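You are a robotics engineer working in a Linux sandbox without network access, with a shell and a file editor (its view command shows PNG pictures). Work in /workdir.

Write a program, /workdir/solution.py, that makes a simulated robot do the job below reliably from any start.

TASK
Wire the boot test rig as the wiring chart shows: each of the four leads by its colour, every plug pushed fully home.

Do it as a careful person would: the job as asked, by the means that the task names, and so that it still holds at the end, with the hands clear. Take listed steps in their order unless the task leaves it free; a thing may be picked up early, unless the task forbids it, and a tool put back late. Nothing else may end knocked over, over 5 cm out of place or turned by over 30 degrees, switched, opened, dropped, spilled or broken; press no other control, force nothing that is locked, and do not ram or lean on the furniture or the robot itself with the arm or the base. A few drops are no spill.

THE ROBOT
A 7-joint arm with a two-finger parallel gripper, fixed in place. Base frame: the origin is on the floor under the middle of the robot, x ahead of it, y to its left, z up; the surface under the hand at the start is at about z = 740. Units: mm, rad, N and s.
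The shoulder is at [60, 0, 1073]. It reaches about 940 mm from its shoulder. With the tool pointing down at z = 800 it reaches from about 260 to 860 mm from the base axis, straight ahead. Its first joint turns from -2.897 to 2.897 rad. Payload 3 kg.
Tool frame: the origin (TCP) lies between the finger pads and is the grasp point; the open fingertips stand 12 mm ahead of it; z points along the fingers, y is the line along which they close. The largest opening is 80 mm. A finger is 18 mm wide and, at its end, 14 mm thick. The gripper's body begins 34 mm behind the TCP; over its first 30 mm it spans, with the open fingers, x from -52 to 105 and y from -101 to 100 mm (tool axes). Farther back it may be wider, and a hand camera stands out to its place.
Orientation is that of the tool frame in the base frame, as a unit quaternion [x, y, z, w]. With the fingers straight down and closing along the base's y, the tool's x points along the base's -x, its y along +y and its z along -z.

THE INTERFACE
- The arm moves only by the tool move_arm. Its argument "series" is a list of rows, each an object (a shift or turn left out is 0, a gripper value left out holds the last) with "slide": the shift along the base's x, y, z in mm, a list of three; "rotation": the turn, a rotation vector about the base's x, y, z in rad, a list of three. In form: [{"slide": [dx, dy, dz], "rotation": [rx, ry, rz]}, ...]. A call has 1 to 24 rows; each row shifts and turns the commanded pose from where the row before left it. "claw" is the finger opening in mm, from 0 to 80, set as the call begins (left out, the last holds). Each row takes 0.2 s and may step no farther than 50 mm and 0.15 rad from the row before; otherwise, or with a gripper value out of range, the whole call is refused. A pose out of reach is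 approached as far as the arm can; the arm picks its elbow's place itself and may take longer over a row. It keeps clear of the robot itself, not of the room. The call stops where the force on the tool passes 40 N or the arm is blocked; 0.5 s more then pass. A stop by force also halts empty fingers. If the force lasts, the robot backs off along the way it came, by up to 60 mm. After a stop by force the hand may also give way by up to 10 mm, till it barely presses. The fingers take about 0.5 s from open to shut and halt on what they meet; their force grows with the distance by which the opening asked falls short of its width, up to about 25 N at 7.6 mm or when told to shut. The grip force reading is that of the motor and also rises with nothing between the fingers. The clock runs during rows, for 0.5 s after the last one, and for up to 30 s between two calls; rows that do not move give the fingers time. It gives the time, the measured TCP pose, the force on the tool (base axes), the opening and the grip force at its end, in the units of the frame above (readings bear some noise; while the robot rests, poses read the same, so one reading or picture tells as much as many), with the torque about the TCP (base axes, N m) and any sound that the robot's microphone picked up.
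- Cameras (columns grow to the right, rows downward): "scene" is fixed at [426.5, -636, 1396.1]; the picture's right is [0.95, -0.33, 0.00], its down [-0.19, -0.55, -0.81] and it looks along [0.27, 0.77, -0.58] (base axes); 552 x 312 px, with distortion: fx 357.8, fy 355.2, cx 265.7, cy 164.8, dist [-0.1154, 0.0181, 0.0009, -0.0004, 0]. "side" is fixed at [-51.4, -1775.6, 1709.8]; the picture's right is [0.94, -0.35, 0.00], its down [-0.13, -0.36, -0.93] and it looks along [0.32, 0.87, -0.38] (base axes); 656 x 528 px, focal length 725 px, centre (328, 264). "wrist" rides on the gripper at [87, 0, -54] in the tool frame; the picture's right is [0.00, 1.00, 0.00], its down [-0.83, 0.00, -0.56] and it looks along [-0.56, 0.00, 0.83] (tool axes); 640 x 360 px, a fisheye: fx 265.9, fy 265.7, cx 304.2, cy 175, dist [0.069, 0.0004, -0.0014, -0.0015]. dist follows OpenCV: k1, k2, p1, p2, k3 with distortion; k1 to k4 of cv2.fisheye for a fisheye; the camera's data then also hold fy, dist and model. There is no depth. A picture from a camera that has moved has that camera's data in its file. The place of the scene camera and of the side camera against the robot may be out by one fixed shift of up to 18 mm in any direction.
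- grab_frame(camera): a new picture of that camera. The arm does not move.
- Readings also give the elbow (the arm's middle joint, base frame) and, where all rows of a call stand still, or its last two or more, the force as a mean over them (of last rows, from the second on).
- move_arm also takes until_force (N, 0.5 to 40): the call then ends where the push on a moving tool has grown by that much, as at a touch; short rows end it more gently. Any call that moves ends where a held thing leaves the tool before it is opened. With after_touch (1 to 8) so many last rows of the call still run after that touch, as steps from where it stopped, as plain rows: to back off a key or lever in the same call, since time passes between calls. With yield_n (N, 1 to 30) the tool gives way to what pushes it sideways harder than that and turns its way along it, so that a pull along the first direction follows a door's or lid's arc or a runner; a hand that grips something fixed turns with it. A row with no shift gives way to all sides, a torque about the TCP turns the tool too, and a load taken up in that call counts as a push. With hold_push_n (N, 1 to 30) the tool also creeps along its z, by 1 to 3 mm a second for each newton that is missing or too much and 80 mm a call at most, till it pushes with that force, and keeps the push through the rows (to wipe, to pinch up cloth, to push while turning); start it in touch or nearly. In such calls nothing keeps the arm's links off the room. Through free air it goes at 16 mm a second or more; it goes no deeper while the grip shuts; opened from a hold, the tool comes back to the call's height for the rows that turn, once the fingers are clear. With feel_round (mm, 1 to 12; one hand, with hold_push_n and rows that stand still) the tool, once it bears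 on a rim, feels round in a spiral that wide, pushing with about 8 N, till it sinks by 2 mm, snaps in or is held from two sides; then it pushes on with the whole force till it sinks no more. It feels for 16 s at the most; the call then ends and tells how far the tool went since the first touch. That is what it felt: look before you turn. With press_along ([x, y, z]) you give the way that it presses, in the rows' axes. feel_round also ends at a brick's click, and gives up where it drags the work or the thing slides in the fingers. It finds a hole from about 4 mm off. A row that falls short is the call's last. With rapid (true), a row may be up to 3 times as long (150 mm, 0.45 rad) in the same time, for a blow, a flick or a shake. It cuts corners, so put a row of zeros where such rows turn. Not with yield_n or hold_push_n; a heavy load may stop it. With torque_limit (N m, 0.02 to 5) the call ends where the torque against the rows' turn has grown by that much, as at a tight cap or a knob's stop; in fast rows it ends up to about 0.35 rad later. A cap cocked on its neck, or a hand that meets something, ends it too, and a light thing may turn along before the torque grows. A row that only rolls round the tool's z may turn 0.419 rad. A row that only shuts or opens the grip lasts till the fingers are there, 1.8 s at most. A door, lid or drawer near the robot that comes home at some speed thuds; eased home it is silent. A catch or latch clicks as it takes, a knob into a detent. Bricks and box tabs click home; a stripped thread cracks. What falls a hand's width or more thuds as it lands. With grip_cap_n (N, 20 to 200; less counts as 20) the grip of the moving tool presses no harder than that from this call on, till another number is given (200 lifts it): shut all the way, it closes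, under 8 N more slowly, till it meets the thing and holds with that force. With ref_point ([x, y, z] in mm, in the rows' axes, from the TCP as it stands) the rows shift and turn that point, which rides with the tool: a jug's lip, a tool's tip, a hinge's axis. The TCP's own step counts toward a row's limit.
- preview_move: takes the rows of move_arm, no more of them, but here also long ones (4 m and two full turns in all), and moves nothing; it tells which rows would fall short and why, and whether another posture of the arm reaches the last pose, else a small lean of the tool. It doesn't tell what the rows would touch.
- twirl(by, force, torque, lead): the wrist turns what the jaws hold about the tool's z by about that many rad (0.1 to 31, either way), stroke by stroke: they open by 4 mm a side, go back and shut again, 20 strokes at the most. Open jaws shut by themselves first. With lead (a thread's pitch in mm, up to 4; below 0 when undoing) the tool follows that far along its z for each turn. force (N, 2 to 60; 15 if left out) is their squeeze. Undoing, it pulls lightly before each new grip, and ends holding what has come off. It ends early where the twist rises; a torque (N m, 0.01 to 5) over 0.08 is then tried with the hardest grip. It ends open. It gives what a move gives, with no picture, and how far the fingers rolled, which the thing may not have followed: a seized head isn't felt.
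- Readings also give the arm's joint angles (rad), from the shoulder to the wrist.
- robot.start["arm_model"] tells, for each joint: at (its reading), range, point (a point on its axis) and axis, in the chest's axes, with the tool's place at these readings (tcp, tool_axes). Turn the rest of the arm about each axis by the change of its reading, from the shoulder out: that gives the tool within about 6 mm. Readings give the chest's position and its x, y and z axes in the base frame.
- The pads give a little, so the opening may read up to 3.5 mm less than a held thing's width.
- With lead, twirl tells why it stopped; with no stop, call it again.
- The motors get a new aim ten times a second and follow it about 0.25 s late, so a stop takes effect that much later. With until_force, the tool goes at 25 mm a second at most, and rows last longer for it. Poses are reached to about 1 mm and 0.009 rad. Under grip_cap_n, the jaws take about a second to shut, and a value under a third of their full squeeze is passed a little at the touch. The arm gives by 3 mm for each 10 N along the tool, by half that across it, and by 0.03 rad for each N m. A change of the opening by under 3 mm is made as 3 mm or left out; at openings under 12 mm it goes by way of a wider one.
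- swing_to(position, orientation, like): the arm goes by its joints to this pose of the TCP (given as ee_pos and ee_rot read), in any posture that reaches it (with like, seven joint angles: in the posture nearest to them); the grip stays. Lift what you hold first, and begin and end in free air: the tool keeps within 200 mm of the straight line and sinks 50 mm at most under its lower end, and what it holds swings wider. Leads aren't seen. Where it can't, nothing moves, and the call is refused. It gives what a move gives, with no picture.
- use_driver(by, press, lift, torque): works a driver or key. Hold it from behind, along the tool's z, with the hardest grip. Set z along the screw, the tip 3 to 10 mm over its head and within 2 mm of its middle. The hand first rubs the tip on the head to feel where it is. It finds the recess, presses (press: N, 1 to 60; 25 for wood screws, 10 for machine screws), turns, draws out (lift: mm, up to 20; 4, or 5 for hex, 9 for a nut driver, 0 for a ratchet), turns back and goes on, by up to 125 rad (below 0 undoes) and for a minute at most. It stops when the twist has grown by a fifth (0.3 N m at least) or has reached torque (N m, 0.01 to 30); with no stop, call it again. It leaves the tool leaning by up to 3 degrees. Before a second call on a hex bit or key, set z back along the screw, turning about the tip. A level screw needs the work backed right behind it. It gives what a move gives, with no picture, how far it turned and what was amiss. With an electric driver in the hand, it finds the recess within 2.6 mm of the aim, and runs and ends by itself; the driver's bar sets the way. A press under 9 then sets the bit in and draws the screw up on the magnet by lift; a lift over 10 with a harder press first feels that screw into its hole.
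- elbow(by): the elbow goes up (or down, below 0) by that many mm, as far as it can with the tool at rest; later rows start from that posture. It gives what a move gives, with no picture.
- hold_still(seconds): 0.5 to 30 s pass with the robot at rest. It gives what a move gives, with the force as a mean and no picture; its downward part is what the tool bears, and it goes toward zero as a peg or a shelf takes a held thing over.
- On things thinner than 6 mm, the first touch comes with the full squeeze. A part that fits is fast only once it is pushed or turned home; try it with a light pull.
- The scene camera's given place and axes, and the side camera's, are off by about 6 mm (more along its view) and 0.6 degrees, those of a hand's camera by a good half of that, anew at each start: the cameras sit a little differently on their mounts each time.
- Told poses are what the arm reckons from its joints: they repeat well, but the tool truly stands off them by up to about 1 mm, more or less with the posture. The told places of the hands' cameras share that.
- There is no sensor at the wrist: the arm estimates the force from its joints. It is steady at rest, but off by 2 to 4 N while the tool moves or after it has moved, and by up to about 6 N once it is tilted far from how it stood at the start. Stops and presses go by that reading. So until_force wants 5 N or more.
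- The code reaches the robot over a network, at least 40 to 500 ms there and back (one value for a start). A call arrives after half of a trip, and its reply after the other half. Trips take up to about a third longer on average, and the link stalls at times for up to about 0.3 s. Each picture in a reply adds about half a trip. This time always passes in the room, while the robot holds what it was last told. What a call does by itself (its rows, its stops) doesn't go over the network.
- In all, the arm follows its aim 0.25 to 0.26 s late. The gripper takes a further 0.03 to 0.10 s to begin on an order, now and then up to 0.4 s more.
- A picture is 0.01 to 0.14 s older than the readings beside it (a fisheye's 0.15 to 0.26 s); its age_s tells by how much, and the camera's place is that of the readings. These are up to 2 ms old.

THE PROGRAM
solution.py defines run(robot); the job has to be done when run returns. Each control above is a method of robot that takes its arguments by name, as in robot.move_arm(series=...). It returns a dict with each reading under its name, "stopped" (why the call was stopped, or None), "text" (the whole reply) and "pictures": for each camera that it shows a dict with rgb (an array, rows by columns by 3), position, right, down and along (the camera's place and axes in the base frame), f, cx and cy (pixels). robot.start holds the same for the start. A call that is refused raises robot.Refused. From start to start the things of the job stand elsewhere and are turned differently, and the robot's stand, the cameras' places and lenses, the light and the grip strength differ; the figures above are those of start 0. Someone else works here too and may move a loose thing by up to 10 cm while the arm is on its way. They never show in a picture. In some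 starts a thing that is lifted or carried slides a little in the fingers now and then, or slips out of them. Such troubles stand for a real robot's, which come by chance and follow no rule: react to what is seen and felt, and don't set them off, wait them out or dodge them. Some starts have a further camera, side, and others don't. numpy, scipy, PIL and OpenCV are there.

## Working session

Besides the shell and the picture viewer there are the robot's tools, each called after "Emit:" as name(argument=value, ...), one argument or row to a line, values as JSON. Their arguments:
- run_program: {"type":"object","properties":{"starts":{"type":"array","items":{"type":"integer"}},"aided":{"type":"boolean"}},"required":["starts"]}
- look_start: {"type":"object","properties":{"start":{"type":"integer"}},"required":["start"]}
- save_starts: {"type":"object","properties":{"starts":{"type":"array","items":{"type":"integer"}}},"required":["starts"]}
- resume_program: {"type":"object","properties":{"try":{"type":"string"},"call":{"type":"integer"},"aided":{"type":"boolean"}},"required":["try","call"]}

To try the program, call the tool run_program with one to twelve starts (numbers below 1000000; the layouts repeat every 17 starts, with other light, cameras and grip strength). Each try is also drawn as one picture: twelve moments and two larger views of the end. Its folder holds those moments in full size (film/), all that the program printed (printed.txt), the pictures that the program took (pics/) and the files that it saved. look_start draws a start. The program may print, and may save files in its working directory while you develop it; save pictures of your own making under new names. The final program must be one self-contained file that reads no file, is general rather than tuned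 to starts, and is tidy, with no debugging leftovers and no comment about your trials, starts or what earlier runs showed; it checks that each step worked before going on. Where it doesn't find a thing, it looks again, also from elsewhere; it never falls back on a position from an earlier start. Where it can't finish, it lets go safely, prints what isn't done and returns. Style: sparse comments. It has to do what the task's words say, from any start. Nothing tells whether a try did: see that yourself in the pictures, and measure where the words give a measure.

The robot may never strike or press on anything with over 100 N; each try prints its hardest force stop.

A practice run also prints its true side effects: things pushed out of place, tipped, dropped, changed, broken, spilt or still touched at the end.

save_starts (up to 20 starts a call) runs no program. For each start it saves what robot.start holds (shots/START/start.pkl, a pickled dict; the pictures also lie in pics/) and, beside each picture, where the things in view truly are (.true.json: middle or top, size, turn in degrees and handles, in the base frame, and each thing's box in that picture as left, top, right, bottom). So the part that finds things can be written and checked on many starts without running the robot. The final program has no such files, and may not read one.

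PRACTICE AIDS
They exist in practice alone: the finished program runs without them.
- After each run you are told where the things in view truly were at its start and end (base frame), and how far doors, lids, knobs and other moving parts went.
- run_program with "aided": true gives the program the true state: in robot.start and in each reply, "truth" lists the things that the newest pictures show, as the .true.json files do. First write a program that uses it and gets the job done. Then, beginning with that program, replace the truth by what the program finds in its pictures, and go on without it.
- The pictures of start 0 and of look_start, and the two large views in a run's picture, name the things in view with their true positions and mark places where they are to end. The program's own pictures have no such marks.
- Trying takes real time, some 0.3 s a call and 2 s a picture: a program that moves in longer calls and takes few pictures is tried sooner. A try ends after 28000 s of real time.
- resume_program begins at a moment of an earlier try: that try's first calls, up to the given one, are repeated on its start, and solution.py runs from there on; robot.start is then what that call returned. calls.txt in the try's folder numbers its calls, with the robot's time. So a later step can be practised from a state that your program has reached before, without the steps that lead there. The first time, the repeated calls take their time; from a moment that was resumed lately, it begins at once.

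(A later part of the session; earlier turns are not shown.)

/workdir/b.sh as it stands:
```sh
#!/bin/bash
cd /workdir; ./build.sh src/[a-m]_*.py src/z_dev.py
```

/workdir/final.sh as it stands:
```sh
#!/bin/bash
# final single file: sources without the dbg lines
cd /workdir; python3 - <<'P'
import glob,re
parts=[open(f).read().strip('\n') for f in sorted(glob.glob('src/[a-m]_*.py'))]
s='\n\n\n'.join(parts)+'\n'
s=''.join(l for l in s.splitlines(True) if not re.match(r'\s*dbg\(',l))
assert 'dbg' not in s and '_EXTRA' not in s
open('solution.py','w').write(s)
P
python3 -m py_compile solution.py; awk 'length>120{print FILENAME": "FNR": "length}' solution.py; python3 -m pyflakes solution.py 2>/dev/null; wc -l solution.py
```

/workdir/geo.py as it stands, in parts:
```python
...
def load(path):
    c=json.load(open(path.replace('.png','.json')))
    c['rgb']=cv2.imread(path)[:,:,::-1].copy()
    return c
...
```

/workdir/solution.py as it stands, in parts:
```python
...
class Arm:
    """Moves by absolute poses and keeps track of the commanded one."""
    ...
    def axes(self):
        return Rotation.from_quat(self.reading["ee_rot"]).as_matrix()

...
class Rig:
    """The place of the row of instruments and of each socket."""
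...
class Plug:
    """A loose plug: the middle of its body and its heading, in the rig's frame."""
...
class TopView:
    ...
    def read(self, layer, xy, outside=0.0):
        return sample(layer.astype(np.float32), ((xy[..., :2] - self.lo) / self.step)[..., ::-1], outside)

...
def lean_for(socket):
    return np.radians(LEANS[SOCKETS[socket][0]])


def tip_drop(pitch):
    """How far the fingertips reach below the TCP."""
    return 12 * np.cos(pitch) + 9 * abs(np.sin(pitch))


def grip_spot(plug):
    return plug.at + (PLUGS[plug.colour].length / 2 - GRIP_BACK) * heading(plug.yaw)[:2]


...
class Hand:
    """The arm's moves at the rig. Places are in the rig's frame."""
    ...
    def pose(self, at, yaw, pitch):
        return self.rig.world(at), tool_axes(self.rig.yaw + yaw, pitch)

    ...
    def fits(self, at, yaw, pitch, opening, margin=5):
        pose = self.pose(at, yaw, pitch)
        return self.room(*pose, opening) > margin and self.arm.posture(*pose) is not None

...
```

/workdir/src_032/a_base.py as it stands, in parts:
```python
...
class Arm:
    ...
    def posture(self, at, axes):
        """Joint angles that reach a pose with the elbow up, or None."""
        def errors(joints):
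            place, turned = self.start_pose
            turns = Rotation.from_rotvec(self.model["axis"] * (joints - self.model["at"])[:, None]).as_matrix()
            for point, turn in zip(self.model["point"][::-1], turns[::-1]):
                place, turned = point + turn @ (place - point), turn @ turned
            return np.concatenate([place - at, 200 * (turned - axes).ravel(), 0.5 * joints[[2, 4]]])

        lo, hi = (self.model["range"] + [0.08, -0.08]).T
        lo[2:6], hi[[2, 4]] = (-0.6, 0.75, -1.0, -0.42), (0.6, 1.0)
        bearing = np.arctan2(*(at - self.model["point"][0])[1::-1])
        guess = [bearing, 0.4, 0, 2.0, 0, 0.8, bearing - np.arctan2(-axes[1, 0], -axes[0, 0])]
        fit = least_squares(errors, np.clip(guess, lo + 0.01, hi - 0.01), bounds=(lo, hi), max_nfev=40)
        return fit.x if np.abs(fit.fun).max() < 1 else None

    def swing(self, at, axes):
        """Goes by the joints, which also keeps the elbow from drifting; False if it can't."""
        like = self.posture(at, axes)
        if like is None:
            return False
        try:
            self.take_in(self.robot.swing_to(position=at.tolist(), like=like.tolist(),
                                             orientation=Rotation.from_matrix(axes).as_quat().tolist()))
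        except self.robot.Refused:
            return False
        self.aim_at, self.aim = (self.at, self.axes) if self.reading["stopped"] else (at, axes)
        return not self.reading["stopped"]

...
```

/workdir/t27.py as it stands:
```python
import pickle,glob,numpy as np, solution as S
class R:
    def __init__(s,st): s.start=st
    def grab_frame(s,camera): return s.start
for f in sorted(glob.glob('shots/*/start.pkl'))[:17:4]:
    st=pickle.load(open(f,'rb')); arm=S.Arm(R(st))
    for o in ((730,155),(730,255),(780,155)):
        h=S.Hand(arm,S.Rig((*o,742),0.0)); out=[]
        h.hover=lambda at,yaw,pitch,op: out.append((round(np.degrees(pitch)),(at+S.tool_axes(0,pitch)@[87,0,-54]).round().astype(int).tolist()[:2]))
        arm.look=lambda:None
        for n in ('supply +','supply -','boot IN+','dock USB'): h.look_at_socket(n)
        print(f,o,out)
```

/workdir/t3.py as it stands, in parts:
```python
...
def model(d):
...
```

Emit:
run_program(
  starts=[293819,146136,104947,850464,641105,66792,144460,691733,41036,343040,336177,87798],
)

```text
start 293819: the program ran to its end; ended at 454 s after 228 calls; force stops 0; side effects: none; picture: runs/032_start293819/film.png
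truly, at the start (base frame, mm): red lead middle [544.0, 269.0, 746.0]; red plug middle [656.0, 301.0, 747.0], turned -108.0 degrees; red plug middle [614.0, 172.0, 748.0], turned -111.0 degrees; black lead middle [562.0, 414.0, 744.0]; black plug middle [658.0, 463.0, 747.0], turned -93.0 degrees; black plug middle [652.0, 353.0, 747.0], turned -93.0 degrees; yellow lead middle [545.0, 7.0, 746.0]; yellow plug middle [623.0, 102.0, 747.0], turned -77.0 degrees; yellow plug middle [660.0, -45.0, 747.0], turned -78.0 degrees; white lead middle [563.0, 109.0, 744.0]; white plug middle [635.0, 232.0, 746.0], turned -78.0 degrees; white plug middle [687.0, 37.0, 746.0], turned -75.0 degrees
truly, at the end (base frame, mm): red lead middle [629.0, 417.0, 765.0]; red plug middle [717.0, 510.0, 784.0], turned -90.0 degrees; red plug middle [717.0, 327.0, 783.0], turned -90.0 degrees; black lead middle [628.0, 350.0, 767.0]; black plug middle [717.0, 420.0, 784.0], turned -90.0 degrees; black plug middle [717.0, 279.0, 783.0], turned -90.0 degrees; yellow lead middle [628.0, 132.0, 761.0]; yellow plug middle [717.0, 231.0, 784.0], turned -90.0 degrees; yellow plug middle [717.0, 33.0, 784.0], turned -90.0 degrees; white lead middle [627.0, 49.0, 764.0]; white plug middle [715.0, 183.0, 783.0], turned -90.0 degrees; white plug middle [715.0, -85.0, 783.0], turned -90.0 degrees; heat tape roll middle [965.0, 720.0, 750.0], turned -90.0 degrees
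All four leads are wired.

start 146136: the program ran to its end; ended at 523 s after 297 calls; force stops 1, the hardest at 40 N; side effects: none; picture: runs/032_start146136/film.png
truly, at the start (base frame, mm): red lead middle [567.0, 255.0, 744.0]; red plug middle [670.0, 310.0, 747.0], turned -96.0 degrees; red plug middle [656.0, 181.0, 747.0], turned -96.0 degrees; black lead middle [574.0, 462.0, 744.0]; black plug middle [683.0, 460.0, 747.0], turned -121.0 degrees; black plug middle [626.0, 366.0, 747.0], turned -121.0 degrees; yellow lead middle [579.0, -2.0, 745.0]; yellow plug middle [641.0, 106.0, 747.0], turned -66.0 degrees; yellow plug middle [699.0, -31.0, 747.0], turned -66.0 degrees; white lead middle [549.0, 123.0, 745.0]; white plug middle [649.0, 226.0, 746.0], turned -88.0 degrees; white plug middle [653.0, 26.0, 746.0], turned -88.0 degrees
truly, at the end (base frame, mm): red lead middle [628.0, 419.0, 771.0]; red plug middle [717.0, 510.0, 784.0], turned -91.0 degrees; red plug middle [717.0, 327.0, 784.0], turned -91.0 degrees; black lead middle [628.0, 350.0, 768.0]; black plug middle [717.0, 420.0, 784.0], turned -90.0 degrees; black plug middle [717.0, 279.0, 784.0], turned -91.0 degrees; yellow lead middle [627.0, 132.0, 764.0]; yellow plug middle [717.0, 231.0, 784.0], turned -90.0 degrees; yellow plug middle [717.0, 33.0, 784.0], turned -90.0 degrees; white lead middle [626.0, 49.0, 768.0]; white plug middle [715.0, 183.0, 784.0], turned -90.0 degrees; white plug middle [715.0, -85.0, 784.0], turned -90.0 degrees; heat tape roll middle [965.0, 720.0, 750.0], turned -90.0 degrees
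Trying again: the fingers did not get down to the table.
All four leads are wired.

start 104947: the program ran to its end; ended at 531 s after 292 calls; force stops 1, the hardest at 40 N; side effects: none; picture: runs/032_start104947/film.png
truly, at the start (base frame, mm): red lead middle [584.0, 140.0, 744.0]; red plug middle [691.0, 184.0, 747.0], turned -102.0 degrees; red plug middle [664.0, 57.0, 747.0], turned -102.0 degrees; black lead middle [688.0, 466.0, 744.0]; black plug middle [797.0, 473.0, 747.0], turned -116.0 degrees; black plug middle [748.0, 375.0, 747.0], turned -116.0 degrees; yellow lead middle [621.0, -238.0, 744.0]; yellow plug middle [723.0, -168.0, 747.0], turned -93.0 degrees; yellow plug middle [716.0, -318.0, 747.0], turned -93.0 degrees; white lead middle [545.0, 13.0, 744.0]; white plug middle [594.0, 148.0, 747.0], turned -63.0 degrees; white plug middle [679.0, -31.0, 746.0], turned -64.0 degrees
truly, at the end (base frame, mm): red lead middle [679.0, 319.0, 767.0]; red plug middle [767.0, 410.0, 784.0], turned -90.0 degrees; red plug middle [767.0, 227.0, 784.0], turned -90.0 degrees; black lead middle [677.0, 250.0, 769.0]; black plug middle [767.0, 320.0, 784.0], turned -91.0 degrees; black plug middle [767.0, 179.0, 784.0], turned -90.0 degrees; yellow lead middle [676.0, 32.0, 767.0]; yellow plug middle [767.0, 131.0, 784.0], turned -90.0 degrees; yellow plug middle [767.0, -67.0, 784.0], turned -90.0 degrees; white lead middle [678.0, -52.0, 765.0]; white plug middle [765.0, 83.0, 784.0], turned -90.0 degrees; white plug middle [765.0, -185.0, 784.0], turned -90.0 degrees; heat tape roll middle [1015.0, 620.0, 750.0], turned -90.0 degrees
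All four leads are wired.

start 850464: the program ran to its end; ended at 727 s after 335 calls; force stops 0; side effects: none; picture: runs/032_start850464/film.png
truly, at the start (base frame, mm): red lead middle [558.0, 274.0, 744.0]; red plug middle [641.0, 355.0, 747.0], turned -80.0 degrees; red plug middle [664.0, 227.0, 747.0], turned -80.0 degrees; black lead middle [600.0, 478.0, 744.0]; black plug middle [680.0, 552.0, 747.0], turned -78.0 degrees; black plug middle [703.0, 445.0, 747.0], turned -78.0 degrees; yellow lead middle [462.0, -46.0, 744.0]; yellow plug middle [561.0, 32.0, 748.0], turned -86.0 degrees; yellow plug middle [562.0, -118.0, 747.0], turned -88.0 degrees; white lead middle [543.0, 34.0, 744.0]; white plug middle [607.0, 162.0, 746.0], turned -71.0 degrees; white plug middle [672.0, -28.0, 746.0], turned -71.0 degrees
truly, at the end (base frame, mm): red lead middle [628.0, 370.0, 768.0]; red plug middle [717.0, 460.0, 784.0], turned -91.0 degrees; red plug middle [717.0, 277.0, 784.0], turned -90.0 degrees; black lead middle [627.0, 300.0, 769.0]; black plug middle [717.0, 370.0, 784.0], turned -91.0 degrees; black plug middle [717.0, 229.0, 784.0], turned -90.0 degrees; yellow lead middle [627.0, 82.0, 763.0]; yellow plug middle [717.0, 181.0, 784.0], turned -90.0 degrees; yellow plug middle [717.0, -17.0, 784.0], turned -90.0 degrees; white lead middle [626.0, -1.0, 767.0]; white plug middle [715.0, 133.0, 784.0], turned -90.0 degrees; white plug middle [715.0, -135.0, 784.0], turned -90.0 degrees; heat tape roll middle [965.0, 670.0, 750.0], turned -90.0 degrees
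All four leads are wired.

start 641105: the program ran to its end; ended at 577 s after 292 calls; force stops 0; side effects: none; picture: runs/032_start641105/film.png
truly, at the start (base frame, mm): red lead middle [558.0, 347.0, 744.0]; red plug middle [668.0, 384.0, 747.0], turned -106.0 degrees; red plug middle [633.0, 259.0, 747.0], turned -106.0 degrees; black lead middle [524.0, 501.0, 744.0]; black plug middle [622.0, 547.0, 747.0], turned -96.0 degrees; black plug middle [611.0, 437.0, 747.0], turned -96.0 degrees; yellow lead middle [580.0, -28.0, 744.0]; yellow plug middle [661.0, 65.0, 747.0], turned -78.0 degrees; yellow plug middle [693.0, -81.0, 747.0], turned -78.0 degrees; white lead middle [504.0, 236.0, 744.0]; white plug middle [613.0, 327.0, 746.0], turned -95.0 degrees; white plug middle [597.0, 128.0, 746.0], turned -95.0 degrees
truly, at the end (base frame, mm): red lead middle [628.0, 420.0, 768.0]; red plug middle [717.0, 510.0, 784.0], turned -91.0 degrees; red plug middle [717.0, 327.0, 784.0], turned -90.0 degrees; black lead middle [627.0, 349.0, 769.0]; black plug middle [717.0, 420.0, 784.0], turned -91.0 degrees; black plug middle [717.0, 279.0, 784.0], turned -90.0 degrees; yellow lead middle [626.0, 132.0, 767.0]; yellow plug middle [717.0, 231.0, 784.0], turned -90.0 degrees; yellow plug middle [717.0, 33.0, 784.0], turned -91.0 degrees; white lead middle [628.0, 49.0, 765.0]; white plug middle [715.0, 183.0, 784.0], turned -90.0 degrees; white plug middle [715.0, -85.0, 784.0], turned -90.0 degrees; heat tape roll middle [965.0, 720.0, 750.0], turned -90.0 degrees
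Trying again: the yellow plug did not go into boot SENSE.
All four leads are wired.

start 66792: the program ran to its end; ended at 419 s after 246 calls; force stops 0; side effects: none; picture: runs/032_start66792/film.png
truly, at the start (base frame, mm): red lead middle [520.0, 308.0, 745.0]; red plug middle [595.0, 395.0, 747.0], turned -75.0 degrees; red plug middle [631.0, 270.0, 747.0], turned -74.0 degrees; black lead middle [533.0, 467.0, 744.0]; black plug middle [584.0, 563.0, 747.0], turned -59.0 degrees; black plug middle [642.0, 469.0, 747.0], turned -59.0 degrees; yellow lead middle [562.0, -21.0, 744.0]; yellow plug middle [666.0, 47.0, 747.0], turned -94.0 degrees; yellow plug middle [656.0, -103.0, 747.0], turned -94.0 degrees; white lead middle [522.0, 236.0, 744.0]; white plug middle [625.0, 340.0, 746.0], turned -84.0 degrees; white plug middle [628.0, 141.0, 746.0], turned -90.0 degrees
truly, at the end (base frame, mm): red lead middle [628.0, 420.0, 768.0]; red plug middle [717.0, 510.0, 784.0], turned -91.0 degrees; red plug middle [717.0, 327.0, 784.0], turned -91.0 degrees; black lead middle [627.0, 350.0, 769.0]; black plug middle [717.0, 420.0, 784.0], turned -91.0 degrees; black plug middle [717.0, 279.0, 784.0], turned -90.0 degrees; yellow lead middle [626.0, 132.0, 765.0]; yellow plug middle [717.0, 231.0, 784.0], turned -90.0 degrees; yellow plug middle [717.0, 33.0, 784.0], turned -90.0 degrees; white lead middle [628.0, 49.0, 762.0]; white plug middle [715.0, 183.0, 783.0], turned -90.0 degrees; white plug middle [715.0, -85.0, 784.0], turned -90.0 degrees; heat tape roll middle [965.0, 720.0, 750.0], turned -90.0 degrees
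All four leads are wired.

start 144460: the program ran to its end; ended at 581 s after 278 calls; force stops 0; side effects: none; picture: runs/032_start144460/film.png
truly, at the start (base frame, mm): red lead middle [509.0, 209.0, 745.0]; red plug middle [600.0, 281.0, 747.0], turned -86.0 degrees; red plug middle [610.0, 152.0, 748.0], turned -86.0 degrees; black lead middle [512.0, 496.0, 744.0]; black plug middle [621.0, 503.0, 747.0], turned -117.0 degrees; black plug middle [571.0, 405.0, 747.0], turned -117.0 degrees; yellow lead middle [550.0, -142.0, 744.0]; yellow plug middle [663.0, -92.0, 747.0], turned -103.0 degrees; yellow plug middle [628.0, -238.0, 747.0], turned -103.0 degrees; white lead middle [553.0, 129.0, 744.0]; white plug middle [684.0, 186.0, 746.0], turned -111.0 degrees; white plug middle [612.0, -1.0, 746.0], turned -111.0 degrees
truly, at the end (base frame, mm): red lead middle [628.0, 369.0, 767.0]; red plug middle [717.0, 460.0, 784.0], turned -90.0 degrees; red plug middle [717.0, 277.0, 784.0], turned -90.0 degrees; black lead middle [628.0, 299.0, 769.0]; black plug middle [717.0, 370.0, 784.0], turned -90.0 degrees; black plug middle [717.0, 229.0, 784.0], turned -90.0 degrees; yellow lead middle [626.0, 82.0, 767.0]; yellow plug middle [717.0, 181.0, 784.0], turned -90.0 degrees; yellow plug middle [717.0, -17.0, 784.0], turned -90.0 degrees; white lead middle [628.0, -2.0, 765.0]; white plug middle [715.0, 133.0, 784.0], turned -90.0 degrees; white plug middle [715.0, -135.0, 784.0], turned -90.0 degrees; heat tape roll middle [965.0, 670.0, 750.0], turned -90.0 degrees
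All four leads are wired.

start 691733: the program ran to its end; ended at 508 s after 247 calls; force stops 1, the hardest at 40 N; side effects: none; picture: runs/032_start691733/film.png
truly, at the start (base frame, mm): red lead middle [560.0, 259.0, 746.0]; red plug middle [644.0, 337.0, 747.0], turned -81.0 degrees; red plug middle [667.0, 205.0, 747.0], turned -88.0 degrees; black lead middle [599.0, 508.0, 744.0]; black plug middle [681.0, 579.0, 746.0], turned -80.0 degrees; black plug middle [701.0, 470.0, 747.0], turned -80.0 degrees; yellow lead middle [576.0, -190.0, 744.0]; yellow plug middle [672.0, -112.0, 747.0], turned -88.0 degrees; yellow plug middle [677.0, -262.0, 747.0], turned -88.0 degrees; white lead middle [501.0, 228.0, 743.0]; white plug middle [625.0, 296.0, 746.0], turned -106.0 degrees; white plug middle [572.0, 103.0, 746.0], turned -105.0 degrees
truly, at the end (base frame, mm): red lead middle [629.0, 369.0, 767.0]; red plug middle [717.0, 460.0, 784.0], turned -90.0 degrees; red plug middle [717.0, 277.0, 784.0], turned -90.0 degrees; black lead middle [627.0, 300.0, 768.0]; black plug middle [717.0, 370.0, 783.0], turned -91.0 degrees; black plug middle [717.0, 229.0, 784.0], turned -90.0 degrees; yellow lead middle [626.0, 82.0, 767.0]; yellow plug middle [717.0, 181.0, 784.0], turned -90.0 degrees; yellow plug middle [717.0, -17.0, 784.0], turned -90.0 degrees; white lead middle [628.0, -1.0, 764.0]; white plug middle [715.0, 133.0, 784.0], turned -90.0 degrees; white plug middle [715.0, -135.0, 784.0], turned -90.0 degrees; heat tape roll middle [965.0, 670.0, 750.0], turned -90.0 degrees
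All four leads are wired.

start 41036: the program ran to its end; ended at 684 s after 308 calls; force stops 1, the hardest at 40 N; side effects: none; picture: runs/032_start41036/film.png
truly, at the start (base frame, mm): red lead middle [591.0, 230.0, 744.0]; red plug middle [686.0, 296.0, 747.0], turned -89.0 degrees; red plug middle [688.0, 166.0, 747.0], turned -89.0 degrees; black lead middle [552.0, 462.0, 744.0]; black plug middle [619.0, 548.0, 747.0], turned -68.0 degrees; black plug middle [659.0, 446.0, 747.0], turned -68.0 degrees; yellow lead middle [625.0, -180.0, 744.0]; yellow plug middle [665.0, -63.0, 747.0], turned -56.0 degrees; yellow plug middle [749.0, -187.0, 747.0], turned -56.0 degrees; white lead middle [511.0, 259.0, 743.0]; white plug middle [620.0, 350.0, 746.0], turned -94.0 degrees; white plug middle [604.0, 151.0, 746.0], turned -94.0 degrees
truly, at the end (base frame, mm): red lead middle [629.0, 420.0, 768.0]; red plug middle [717.0, 510.0, 784.0], turned -91.0 degrees; red plug middle [717.0, 327.0, 784.0], turned -90.0 degrees; black lead middle [627.0, 350.0, 769.0]; black plug middle [717.0, 420.0, 784.0], turned -91.0 degrees; black plug middle [717.0, 279.0, 784.0], turned -90.0 degrees; yellow lead middle [626.0, 132.0, 766.0]; yellow plug middle [717.0, 231.0, 784.0], turned -90.0 degrees; yellow plug middle [717.0, 33.0, 784.0], turned -90.0 degrees; white lead middle [628.0, 49.0, 765.0]; white plug middle [715.0, 183.0, 784.0], turned -90.0 degrees; white plug middle [715.0, -85.0, 784.0], turned -90.0 degrees; heat tape roll middle [965.0, 720.0, 750.0], turned -90.0 degrees
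All four leads are wired.

start 343040: the program ran to its end; ended at 536 s after 261 calls; force stops 0; side effects: none; picture: runs/032_start343040/film.png
truly, at the start (base frame, mm): red lead middle [588.0, 240.0, 744.0]; red plug middle [685.0, 304.0, 747.0], turned -91.0 degrees; red plug middle [684.0, 174.0, 747.0], turned -91.0 degrees; black lead middle [537.0, 376.0, 744.0]; black plug middle [608.0, 459.0, 747.0], turned -71.0 degrees; black plug middle [643.0, 354.0, 747.0], turned -71.0 degrees; yellow lead middle [501.0, -109.0, 743.0]; yellow plug middle [625.0, -104.0, 747.0], turned -125.0 degrees; yellow plug middle [538.0, -227.0, 747.0], turned -125.0 degrees; white lead middle [521.0, 178.0, 744.0]; white plug middle [647.0, 244.0, 747.0], turned -106.0 degrees; white plug middle [590.0, 53.0, 746.0], turned -107.0 degrees
truly, at the end (base frame, mm): red lead middle [628.0, 320.0, 768.0]; red plug middle [717.0, 410.0, 784.0], turned -91.0 degrees; red plug middle [717.0, 227.0, 784.0], turned -90.0 degrees; black lead middle [627.0, 250.0, 769.0]; black plug middle [717.0, 320.0, 784.0], turned -90.0 degrees; black plug middle [717.0, 179.0, 784.0], turned -90.0 degrees; yellow lead middle [626.0, 32.0, 766.0]; yellow plug middle [717.0, 131.0, 784.0], turned -90.0 degrees; yellow plug middle [717.0, -67.0, 784.0], turned -90.0 degrees; white lead middle [628.0, -50.0, 761.0]; white plug middle [715.0, 83.0, 784.0], turned -90.0 degrees; white plug middle [715.0, -185.0, 783.0], turned -90.0 degrees; heat tape roll middle [965.0, 620.0, 750.0], turned -90.0 degrees
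All four leads are wired.

start 336177: the program ran to its end; ended at 399 s after 233 calls; force stops 0; side effects: none; picture: runs/032_start336177/film.png
truly, at the start (base frame, mm): red lead middle [516.0, 309.0, 744.0]; red plug middle [582.0, 405.0, 747.0], turned -69.0 degrees; red plug middle [629.0, 283.0, 747.0], turned -69.0 degrees; black lead middle [544.0, 498.0, 744.0]; black plug middle [600.0, 591.0, 747.0], turned -61.0 degrees; black plug middle [652.0, 495.0, 747.0], turned -61.0 degrees; yellow lead middle [605.0, -95.0, 744.0]; yellow plug middle [685.0, 0.0, 747.0], turned -77.0 degrees; yellow plug middle [718.0, -146.0, 747.0], turned -77.0 degrees; white lead middle [485.0, 229.0, 744.0]; white plug middle [588.0, 328.0, 746.0], turned -91.0 degrees; white plug middle [586.0, 128.0, 746.0], turned -91.0 degrees
truly, at the end (base frame, mm): red lead middle [628.0, 419.0, 768.0]; red plug middle [717.0, 510.0, 784.0], turned -91.0 degrees; red plug middle [717.0, 327.0, 784.0], turned -90.0 degrees; black lead middle [627.0, 350.0, 769.0]; black plug middle [717.0, 420.0, 784.0], turned -91.0 degrees; black plug middle [717.0, 279.0, 784.0], turned -90.0 degrees; yellow lead middle [626.0, 132.0, 766.0]; yellow plug middle [717.0, 231.0, 784.0], turned -90.0 degrees; yellow plug middle [717.0, 33.0, 784.0], turned -90.0 degrees; white lead middle [628.0, 49.0, 764.0]; white plug middle [715.0, 183.0, 784.0], turned -90.0 degrees; white plug middle [715.0, -85.0, 784.0], turned -90.0 degrees; heat tape roll middle [965.0, 720.0, 750.0], turned -90.0 degrees
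All four leads are wired.

start 87798: the program ran to its end; ended at 437 s after 256 calls; force stops 0; side effects: none; picture: runs/032_start87798/film.png
truly, at the start (base frame, mm): red lead middle [561.0, 261.0, 744.0]; red plug middle [666.0, 291.0, 747.0], turned -110.0 degrees; red plug middle [641.0, 176.0, 747.0], turned -104.0 degrees; black lead middle [626.0, 261.0, 746.0]; black plug middle [683.0, 352.0, 748.0], turned -63.0 degrees; black plug middle [737.0, 252.0, 747.0], turned -67.0 degrees; yellow lead middle [539.0, -196.0, 743.0]; yellow plug middle [630.0, -111.0, 747.0], turned -84.0 degrees; yellow plug middle [645.0, -261.0, 747.0], turned -84.0 degrees; white lead middle [599.0, 56.0, 744.0]; white plug middle [728.0, 118.0, 746.0], turned -109.0 degrees; white plug middle [663.0, -72.0, 746.0], turned -109.0 degrees
truly, at the end (base frame, mm): red lead middle [678.0, 320.0, 769.0]; red plug middle [767.0, 410.0, 784.0], turned -91.0 degrees; red plug middle [767.0, 227.0, 784.0], turned -90.0 degrees; black lead middle [678.0, 250.0, 767.0]; black plug middle [767.0, 320.0, 784.0], turned -91.0 degrees; black plug middle [767.0, 179.0, 784.0], turned -90.0 degrees; yellow lead middle [676.0, 32.0, 766.0]; yellow plug middle [767.0, 131.0, 784.0], turned -90.0 degrees; yellow plug middle [767.0, -67.0, 784.0], turned -90.0 degrees; white lead middle [678.0, -51.0, 764.0]; white plug middle [765.0, 83.0, 784.0], turned -90.0 degrees; white plug middle [765.0, -185.0, 784.0], turned -90.0 degrees; heat tape roll middle [1015.0, 620.0, 750.0], turned -90.0 degrees
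All four leads are wired.
```

```bash
cd /workdir && for d in runs/032_*; do echo "== ${d##*start} pops $(grep -c 'pop' $d/out.txt) thud $(grep -c 'thud' $d/out.txt) take $(grep -c TAKE $d/out.txt) $(grep 'FEEL\|CHECK\|DRAW\|TROUBLE' $d/out.txt | awk '{printf "%s ", $0}' | sed 's/  */ /g; s/\[[^]]*\]//g' | cut -c1-330)"; done; grep -h -B1 'passed its limit' runs/032_*/out.txt | grep -o '^      move t [0-9.]* \|{[^}]*}\|heard: [a-z]*\|^   [A-Z]* .*' | cut -c1-70; echo; grep -B2 -A12 'TAKE yellow' runs/032_start641105/out.txt | head -20 | cut -c1-200
```

```text
== 104947 pops 0 thud 0 take 8  CHECK boot IN- None CHECK supply - None 
== 144460 pops 0 thud 0 take 8  FEEL black boot IN- rock_into False  FEEL black boot IN- feel_for True  
== 146136 pops 0 thud 0 take 8  TROUBLE the fingers did not get down to the table FEEL yellow meter V rock_into True  FEEL red supply + rock_into True  
== 293819 pops 0 thud 0 take 8  FEEL red supply + rock_into True  FEEL black supply - rock_into True  CHECK boot USB 1.0 CHECK boot IN+ 1.0 
== 336177 pops 0 thud 0 take 8 
== 343040 pops 0 thud 0 take 8  FEEL yellow boot SENSE feel_for True  
== 41036 pops 0 thud 0 take 8  FEEL red supply + feel_for True  CHECK supply - 1.0 CHECK supply + 1.0 
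== 641105 pops 0 thud 0 take 9  FEEL yellow boot SENSE rock_into False  FEEL yellow boot SENSE feel_for False  TROUBLE the yellow plug did not go into boot SENSE 
== 66792 pops 0 thud 0 take 8  CHECK supply + 1.0 
== 691733 pops 0 thud 0 take 8  FEEL black supply - rock_into True  
== 850464 pops 0 thud 0 take 8 
== 87798 pops 0 thud 0 take 8  FEEL red supply + rock_into True  
      move t 448.6 [605.0, -116.9, 756.4] [-77.  21.  -0.] F [0.5, -0.
   INSERT yellow meter V False [ 9.81 -0.12 -0.59]
      move t 287.4 [706.7, 33.7, 793.8] [ 0. 22. -0.] F [-5.0, 0.2, 4.
      move t 241.1 [686.8, 511.5, 794.1] [-0. 31. -0.] F [1.5, -0.6, -
      move t 245.3 [705.2, 510.8, 793.0] [-1. 29. -1.] F [-0.2, -0.5, 
      move t 457.1 [682.0, -18.0, 794.5] [-0. 21.  0.] F [1.3, -0.7, 0
      move t 461.0 [704.7, -17.3, 793.8] [-0. 21.  0.] F [-2.0, -2.1, 

      move t 347.1 [544.8, 16.2, 835.8] [ -0. -12.  -0.] F [1.8, 0.8, 0.5] w 80.0 0.0 True {'claw': 80.0} [] q [0.0, 0.3, 0.0, 2.3, 0.0, 0.7, 0.0]
      look 38
   TAKE yellow [-230.44 -239.56] 8.28 0.84 to boot SENSE
      move t 350.6 [488.4, 13.8, 764.1] [ 8. 12. -0.] F [0.4, 0.1, 1.1] w 20.7 0.1 True {'claw': 20.5} [] q [-0.1, 0.4, 0.1, 2.7, 0.1, -0.2, -0.2]
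      move t 352.9 [488.5, 13.7, 756.4] [ 8. 12. -0.] F [0.0, 0.2, 2.1] w 20.7 0.0 True {'until_force': 6.0} [] q [-0.1, 0.4, 0.1, 2.7, 0.1, -0.2, -0.2]
   touch 1.37 0.0 False
      move t 354.3 [488.4, 13.7, 756.4] [ 8. 12. -0.] F [0.0, 0.1, 2.0] w 9.5 35.7 True {'claw': 0.0} [] q [-0.1, 0.4, 0.1, 2.7, 0.1, -0.2, -0.2]
      move t 357.6 [681.5, 230.7, 793.0] [ 0. 12.  0.] F [0.9, 0.8, 1.4] w 9.5 36.3 True {} [] q [0.5, 0.7, -0.2, 1.9, 0.1, 0.4, 0.4]
      move t 361.1 [699.8, 230.8, 791.6] [-0. 12. -0.] F [-1.8, 0.9, 1.3] w 9.5 36.5 False {'until_force': 21.0} ['stopped in row 14: the force on the tool changed by as much as was asked; t'] q [0.5,
   INSERT yellow boot SENSE False [ 5.96  0.18 -1.22]
      move t 366.1 [702.2, 230.8, 792.2] [-0. 12. -0.] F [-21.4, -3.0, 5.4] w 9.5 35.8 True {'hold_push_n': 24.0, 'ref_point': [30.039834536909552, -0.24795031329134076, -8.14263849994586]} [] q [0.5,
   FEEL yellow boot SENSE rock_into False [ 8.36  0.18 -0.62]
      move t 367.6 [702.1, 230.8, 792.3] [-0. 12.  0.] F [-10.5, -0.5, 4.0] w 9.5 36.0 True {} [] q [0.5, 0.7, -0.2, 1.8, 0.1, 0.4, 0.3]
      move t 375.6 [702.4, 230.1, 795.6] [ 1. 10. -0.] F [-2.3, 0.0, 0.3] w 9.5 36.3 False {'hold_push_n': 24.0, 'feel_round': 6.0} ['the tool went since the first touch: [0.4, -0.5, 3.3]', 'stopped i
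   FEEL yellow boot SENSE feel_for False [ 8.56 -0.51  2.78]
--
      move t 488.6 [569.2, 85.2, 835.5] [ -0. -12.  -0.] F [1.2, 0.4, 0.3] w 79.4 0.0 True {'claw': 80.0} [] q [0.1, 0.4, 0.0, 2.2, 0.0, 0.8, 0.1]
      look 45
   TAKE yellow [-206.62 -170.  ] -3.44 0.86 to boot SENSE
      move t 492.1 [513.1, 85.0, 764.5] [-4. 12. -0.] F [0.1, 0.1, 1.1] w 20.7 0.1 True {'claw': 20.5} [] q [0.3, 0.4, -0.2, 2.6, -0.1, -0.1, 0.4]
```

```bash
cd /workdir && grep -v '^      \|^   touch \|^real\|GAP' runs/032_start641105/out.txt | awk '/TAKE yellow/{f=1} f' | cut -c1-120; grep -v '^      \|^   touch \|^real\|GAP\|HOME\|INSERT.*True' runs/032_start850464/out.txt | cut -c1-60 | grep -v '^STATE' | tr '\n' ';' | sed 's/  */ /g' | cut -c1-1500
```

```text
   TAKE yellow [-230.44 -239.56] 8.28 0.84 to boot SENSE
   INSERT yellow boot SENSE False [ 5.96  0.18 -1.22]
   FEEL yellow boot SENSE rock_into False [ 8.36  0.18 -0.62]
   FEEL yellow boot SENSE feel_for False [ 8.56 -0.51  2.78]
   TROUBLE the yellow plug did not go into boot SENSE
STATE t 388.2 6 {'y': ([(-196, -225, 3, 0.78), (-168, -275, 37, 0.73)], 382, True)}
   TOW [-316.81 -300.89] -68.54 3.8 32 [-348.81 -300.89] 0.0 50
   PULL yellow 40
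STATE t 410.8 6 {'y': ([(-199, -294, 35, 0.71), (-234, -226, 1, 0.65)], 386, True)}
   TOW [-234.5  -226.25] 0.86 10.5 24.5 [-210. -195.] -0.86 20
   SHIFT yellow [-210. -195.] 0.0
STATE t 436.2 6 {'y': ([(-199, -294, 32, 0.71), (-209, -193, 4, 0.66)], 386, True)}
   TOW [-209.38 -192.88] 4.01 10.5 24.5 [-180. -165.] 7.94 20
   SHIFT yellow [-180. -165.] 11.95
STATE t 456.0 6 {'y': ([(-181, -165, 11, 0.71), (-196, -295, 23, 0.68)], 388, True)}
   TOW [-325.34 -245.08] 79.47 3.8 32 [-349.34 -225.08] 0.0 5
   PULL yellow 40
STATE t 483.8 6 {'y': ([(-211, -297, 3, 0.7), (-205, -170, -3, 0.68)], 388, True)}
   TAKE yellow [-206.62 -170.  ] -3.44 0.86 to boot SENSE
   INSERT yellow boot SENSE True [12.36  0.19  0.28]
   HOME [ 1.246e+01 -1.000e-02 -2.000e-02] [-22.7, -2.1, 8.3]
STATE t 511.6 7 {'y': ([(-201, -279, -87, 0.75)], 342, True)}
   TAKE yellow [-201.62 -275.5 ] -87.14 0.94 to meter V
   INSERT yellow meter V True [9.75 0.41 0.05]
   HOME [9.85 0.31 0.15] [-24.2, -1.8, 6.9]
RIG None; TOW [-171.74 263.12] 100.02 3.8 32 [-347.08 263.12] 0.0; PULL black 175.34; TAKE red [-66.69 22.19] 9.71 0.92 to boot IN+; TAKE red [-90.19 151.19] 6.85 0.9 to supply +; TAKE black [-200.75 235.12] 7.42 0.94 to boot IN-; TOW [-169.35 162.41] 59.0 3.8 32 [-197.72 134.61] -17.0; SHIFT black [-165. 165.] 42.35; TOW [-173.87 169.99] 65.7 10.5 24.5 [-180. 135.] -26.16; SHIFT black [-180. 135.] 39.54; TOW [-217.9 60.31] 71.75 3.8 32 [-201.65 9.36] 0.0 ; SHIFT black [-165. 90.] 25.55; TOW [-177.17 101.85] 73.72 10.5 24.5 [-174.6 139.46] -; SHIFT black [-180. 135.] 39.54; TOW [-213.01 70.42] 68.2 3.8 32 [-198.51 21.47] 0.0 2; SHIFT black [-165. 90.] 25.55; TOW [-205.99 -6.92] 91.82 3.8 32 [-209.37 48.33] 0.0 ; SHIFT black [-180. 150.] 43.04; TAKE black [-196.31 153.19] 81.43 0.88 to supply -; TOW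 [-218.07 -195.28] 99.04 3.8 32 [-337.62 -195.28] 0.0 ; PULL white 149.44; TAKE yellow [-173.94 -316.07] -3.44 0.93 to meter V; TOW [-250.56 -123.56] 77.99 10.5 24.5 [-180. -120.] -40.4; SHIFT yellow [-180. -120.] 37.59; TAKE yellow [-180.13 -119.14] 41.43 0.9 to boot SENSE; TOW [-332.02 -150.26] 92.68 3.8 32 [-356.02 -130.26] 0.0 ; PULL white 40; TOW [-325.7 -224.07] -52.96 3.8 32 [-349.7 -244.07] 0.0; PULL white 40; TOW [-213.88 -82.38] 2.58 16 30 [-180. -90.] 19.54 50; SHIFT white [-180. -90.] 22.12; TAKE white [-183.25 -92. ] 3.15 0.87 to boot USB; TAKE white [-199.62 -250.88] -37.71 0.89 to dock USB;
```

```bash
cd /workdir && grep -v '^      \|^   touch \|^real\|GAP\|HOME\|INSERT' runs/032_start850464/out.txt | awk '/TAKE black/{f++} f==1' | cut -c1-90; cat > t28.py <<'P'
import pickle,glob,numpy as np,sys
src=open('solution.py').read()
import solution as S
class R:
    def __init__(s,st): s.start=st
    def grab_frame(s,camera): return s.start
st=pickle.load(open('shots/5/start.pkl','rb')); arm=S.Arm(R(st))
for o in ((730,155),(730,205),(730,255),(780,155)):
    h=S.Hand(arm,S.Rig((*o,742),0.0)); lean=S.lean_for('supply -')
    print(o)
    for x,y in ((-155,220),(-170,165),(-180,135),(-180,100),(-196,153),(-230,220)):
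        r=''
        for a in range(20,120,10):
            p=S.Plug('black',(x,y),np.radians(a),1)
            r+='+' if h.fits((*S.grip_spot(p),S.tip_drop(lean)),p.yaw,lean,20.5,4) else '.'
        print('  ',x,y,r)
P
python3 t28.py
```

```text
   TAKE black [-200.75  235.12] 7.42 0.94 to boot IN-
STATE t 199.9 3 {'b': ([(-147, 201, 59, 0.87)], 274, True)}
   TOW [-169.35  162.41] 59.0 3.8 32 [-197.72  134.61] -17.08 20
   SHIFT black [-165.  165.] 42.35
STATE t 228.3 3 {'b': ([(-174, 170, 66, 0.87)], 348, True)}
   TOW [-173.87  169.99] 65.7 10.5 24.5 [-180.  135.] -26.16 20
   SHIFT black [-180.  135.] 39.54
STATE t 250.3 3 {'b': ([(-181, 141, 63, 0.88)], 348, True)}
   TOW [-217.9    60.31] 71.75 3.8 32 [-201.65    9.36] 0.0 20
   SHIFT black [-165.   90.] 25.55
STATE t 273.1 3 {'b': ([(-179, 95, 74, 0.9)], 348, True)}
   TOW [-177.17  101.85] 73.72 10.5 24.5 [-174.6   139.46] -34.18 20
   SHIFT black [-180.  135.] 39.54
STATE t 295.8 3 {'b': ([(-180, 139, 62, 0.86)], 350, True)}
   TOW [-213.01   70.42] 68.2 3.8 32 [-198.51   21.47] 0.0 20
   SHIFT black [-165.   90.] 25.55
STATE t 318.4 3 {'b': ([(-177, 95, 72, 0.89)], 346, True)}
   TOW [-205.99   -6.92] 91.82 3.8 32 [-209.37   48.33] 0.0 20
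   SHIFT black [-180.  150.] 43.04
STATE t 342.6 3 {'b': ([(-197, 155, 83, 0.89)], 350, True)}
(730, 155)
   -155 220 ++++++++++
   -170 165 ++++..++++
   -180 135 ...+..++++
   -180 100 ...+...+++
   -196 153 +..+...+++
   -230 220 ++.++..+++
(730, 205)
   -155 220 ++++++++++
   -170 165 ++++++++++
   -180 135 ++++..++++
   -180 100 +.++..++++
   -196 153 +++++.++++
   -230 220 +++++..+++
(730, 255)
   -155 220 ++++++++++
   -170 165 ++++++++++
   -180 135 ++++++++++
   -180 100 +++++.++++
   -196 153 +++++.++++
   -230 220 ++++++++++
(780, 155)
   -155 220 ++++++++++
   -170 165 ++++++++++
   -180 135 ++++.+++++
   -180 100 ++++.+++++
   -196 153 ++++.+++++
   -230 220 +++++.++++
```

```bash
cd /workdir && cat > t29.py <<'P'
import pickle,numpy as np
import solution as S
from scipy.optimize import least_squares
from scipy.spatial.transform import Rotation
class R:
    def __init__(s,st): s.start=st
    def grab_frame(s,camera): return s.start
st=pickle.load(open('shots/5/start.pkl','rb')); arm=S.Arm(R(st)); self=arm
print(self.model['range'].round(2).tolist())
def solve(at,axes,g):
    def errors(joints):
        place, turned = self.start_pose
        turns = Rotation.from_rotvec(self.model["axis"] * (joints - self.model["at"])[:, None]).as_matrix()
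        for point, turn in zip(self.model["point"][::-1], turns[::-1]):
            place, turned = point + turn @ (place - point), turn @ turned
        return np.concatenate([place - at, 200 * (turned - axes).ravel(), 0.5 * joints[[2, 4]]])
    lo, hi = (self.model["range"] + [0.08, -0.08]).T
    lo[2:6], hi[[2, 4]] = (-0.6, 0.75, -1.0, -0.42), (0.6, 1.0)
    bearing = np.arctan2(*(at - self.model["point"][0])[1::-1])
    guess = np.array([bearing, 0.4, 0, 2.0, 0, 0.8, bearing - np.arctan2(-axes[1, 0], -axes[0, 0])])+g
    fit = least_squares(errors, np.clip(guess, lo + 0.01, hi - 0.01), bounds=(lo, hi), max_nfev=40)
    return fit.x.round(2).tolist(),round(np.abs(fit.fun).max(),2),fit.nfev
h=S.Hand(arm,S.Rig((730,155,742),0.0)); lean=S.lean_for('supply -')
for x,y,a in ((-180,135,30),(-180,135,50),(-180,135,60),(-180,135,70),(-180,135,80),(-170,165,65)):
    p=S.Plug('black',(x,y),np.radians(a),1); at,ax=h.pose((*S.grip_spot(p),S.tip_drop(lean)),p.yaw,lean)
    print(x,y,a)
    for g in (np.zeros(7),np.array([-.4,.3,.5,.3,0,-1,0]),np.array([.4,.3,-.5,.3,0,-1,0])): print('   ',solve(at,ax,g))
P
python3 t29.py; grep -h -A2 'TAKE black.*supply -' runs/03[12]_*/out.txt | grep -v '^--' | awk '/TAKE/{t=$0} /until_force/{print t, substr($0,index($0,"q ["))}' | sed 's/  */ /g' | cut -c1-120 | head -14
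```

```text
[[-2.86, 2.86], [-1.73, 1.73], [-2.86, 2.86], [0.1, 3.04], [-2.86, 2.86], [-0.58, 3.12], [-3.65, 2.08]]
-180 135 30
    ([0.55, 0.67, -0.02, 2.37, 0.0, -0.42, 0.02], np.float64(3.54), 28)
    ([0.55, 0.67, -0.02, 2.37, 0.0, -0.42, 0.02], np.float64(3.54), 21)
    ([0.55, 0.67, -0.02, 2.37, 0.0, -0.42, 0.02], np.float64(3.54), 24)
-180 135 50
    ([0.1, 0.72, 0.32, 2.36, -0.19, -0.38, -0.38], np.float64(0.16), 39)
    ([0.1, 0.72, 0.32, 2.36, -0.19, -0.38, -0.38], np.float64(0.16), 23)
    ([0.1, 0.72, 0.32, 2.36, -0.19, -0.38, -0.38], np.float64(0.16), 40)
-180 135 60
    ([0.0, 0.72, 0.6, 2.19, 1.0, -0.11, -1.66], np.float64(13.14), 15)
    ([-0.11, 0.77, 0.5, 2.34, -0.19, -0.28, -0.65], np.float64(0.25), 18)
    ([-0.04, 0.75, 0.38, 2.32, -0.51, -0.29, -0.34], np.float64(0.25), 40)
-180 135 70
    ([-0.04, 0.72, 0.6, 2.19, 1.0, 0.0, -1.85], np.float64(7.54), 19)
    ([-0.25, 0.81, 0.6, 2.31, -0.33, -0.16, -0.76], np.float64(0.3), 36)
    ([-0.25, 0.82, 0.57, 2.29, -0.51, -0.16, -0.6], np.float64(0.28), 40)
-180 135 80
    ([-0.07, 0.71, 0.6, 2.19, 1.0, 0.1, -2.03], np.float64(0.86), 13)
    ([-0.32, 0.87, 0.6, 2.24, -0.76, -0.08, -0.56], np.float64(9.02), 23)
    ([-0.32, 0.87, 0.6, 2.24, -0.76, -0.08, -0.56], np.float64(9.02), 32)
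-170 165 65
    ([0.03, 0.76, 0.6, 2.13, 1.0, -0.08, -1.73], np.float64(6.65), 14)
    ([-0.1, 0.81, 0.55, 2.26, -0.13, -0.2, -0.76], np.float64(0.28), 16)
    ([-0.08, 0.8, 0.5, 2.25, -0.37, -0.2, -0.54], np.float64(0.25), 40)
 TAKE black [-162.5 179.43] 60.29 0.94 to supply - q [0.3, 0.8, 0.3, 2.0, -0.2, -0.2, -0.3]
 TAKE black [-203.88 231.12] 94.58 0.87 to supply - q [0.1, 1.0, 0.7, 1.9, -0.2, 0.2, -1.0]
 TAKE black [-162.62 213.25] 69.43 0.91 to supply - q [0.3, 0.9, 0.4, 1.9, -0.2, -0.0, -0.5]
 TAKE black [-161.25 211.25] 67.99 0.92 to supply - q [0.3, 0.9, 0.4, 1.9, -0.2, -0.1, -0.5]
 TAKE black [-163.25 181.8 ] 61.43 0.94 to supply - q [0.3, 0.9, 0.3, 2.0, -0.2, -0.2, -0.3]
 TAKE black [-159.24 209.11] 68.28 0.95 to supply - q [0.3, 0.9, 0.4, 1.9, -0.2, -0.1, -0.5]
 TAKE black [-170.51 184.13] 68.28 0.93 to supply - q [-0.1, 0.9, 0.6, 2.1, -0.1, -0.0, -0.8]
 TAKE black [-164.75 167.04] 57.14 0.94 to supply - q [0.2, 0.8, 0.3, 2.2, -0.2, -0.2, -0.4]
 TAKE black [-189.63 216.24] 6.56 0.93 to supply - q [1.3, 0.9, -0.5, 1.9, -0.4, 0.0, 1.3]
 TAKE black [-201.75 204.88] -4.3 0.88 to supply - q [1.3, 0.9, -0.5, 2.0, -0.4, 0.2, 1.5]
 TAKE black [-162.62 181.64] 60.86 0.95 to supply - q [0.3, 0.9, 0.3, 2.0, -0.2, -0.2, -0.4]
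 TAKE black [-163.75 152.88] 55.42 0.93 to supply - q [0.0, 0.8, 0.4, 2.3, -0.2, -0.3, -0.5]
 TAKE black [-164.25 179.66] 61.15 0.93 to supply - q [0.3, 0.8, 0.3, 2.0, -0.2, -0.2, -0.3]
 TAKE black [-156.25 218.5 ] 68.28 0.94 to supply - q [0.3, 0.9, 0.4, 1.9, -0.2, -0.0, -0.5]
```

```bash
cd /workdir && python3 - <<'P'
p='src/a_base.py'; s=open(p).read()
old=s[s.index('        guess = [bearing, 0.4'):s.index('    def swing')]
new='''        roll = bearing - np.arctan2(-axes[1, 0], -axes[0, 0])
        for wrist in (0.8, -0.3):
            guess = np.clip([bearing, 0.4, 0, 2.0, 0, wrist, roll], lo + 0.01, hi - 0.01)
            fit = least_squares(errors, guess, bounds=(lo, hi), max_nfev=40)
            if np.abs(fit.fun).max() < 1:
                return fit.x
        return None

'''
s=s.replace(old,new); open(p,'w').write(s)
P
./final.sh; python3 t28.py; python3 t27.py | head -3
```

```text
1237 solution.py
(730, 155)
   -155 220 ++++++++++
   -170 165 ++++++++++
   -180 135 ...+++++++
   -180 100 ...+++.+++
   -196 153 +..+++.+++
   -230 220 ++.+++++++
(730, 205)
   -155 220 ++++++++++
   -170 165 ++++++++++
   -180 135 ++++++++++
   -180 100 +.++++++++
   -196 153 ++++++++++
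   -230 220 ++++++++++
(730, 255)
   -155 220 ++++++++++
   -170 165 ++++++++++
   -180 135 ++++++++++
   -180 100 ++++++++++
   -196 153 ++++++++++
   -230 220 ++++++++++
(780, 155)
   -155 220 ++++++++++
   -170 165 ++++++++++
   -180 135 ++++++++++
   -180 100 ++++++++++
   -196 153 ++++++++++
   -230 220 ++++++++++
shots/0/start.pkl (730, 155) [(-4, [-65, 211]), (-4, [-65, 166]), (-4, [-65, 72]), (-4, [-65, -340])]
shots/0/start.pkl (730, 255) [(4, [-85, 166]), (-4, [-65, 121]), (-4, [-65, 72]), (-4, [-65, -340])]
shots/0/start.pkl (780, 155) [(4, [-85, 211]), (-4, [-65, 76]), (-4, [-65, 72]), (-4, [-65, -340])]
```

```bash
cd /workdir && cp -r src src_033 && ./b.sh
```

```text
(no output)
```

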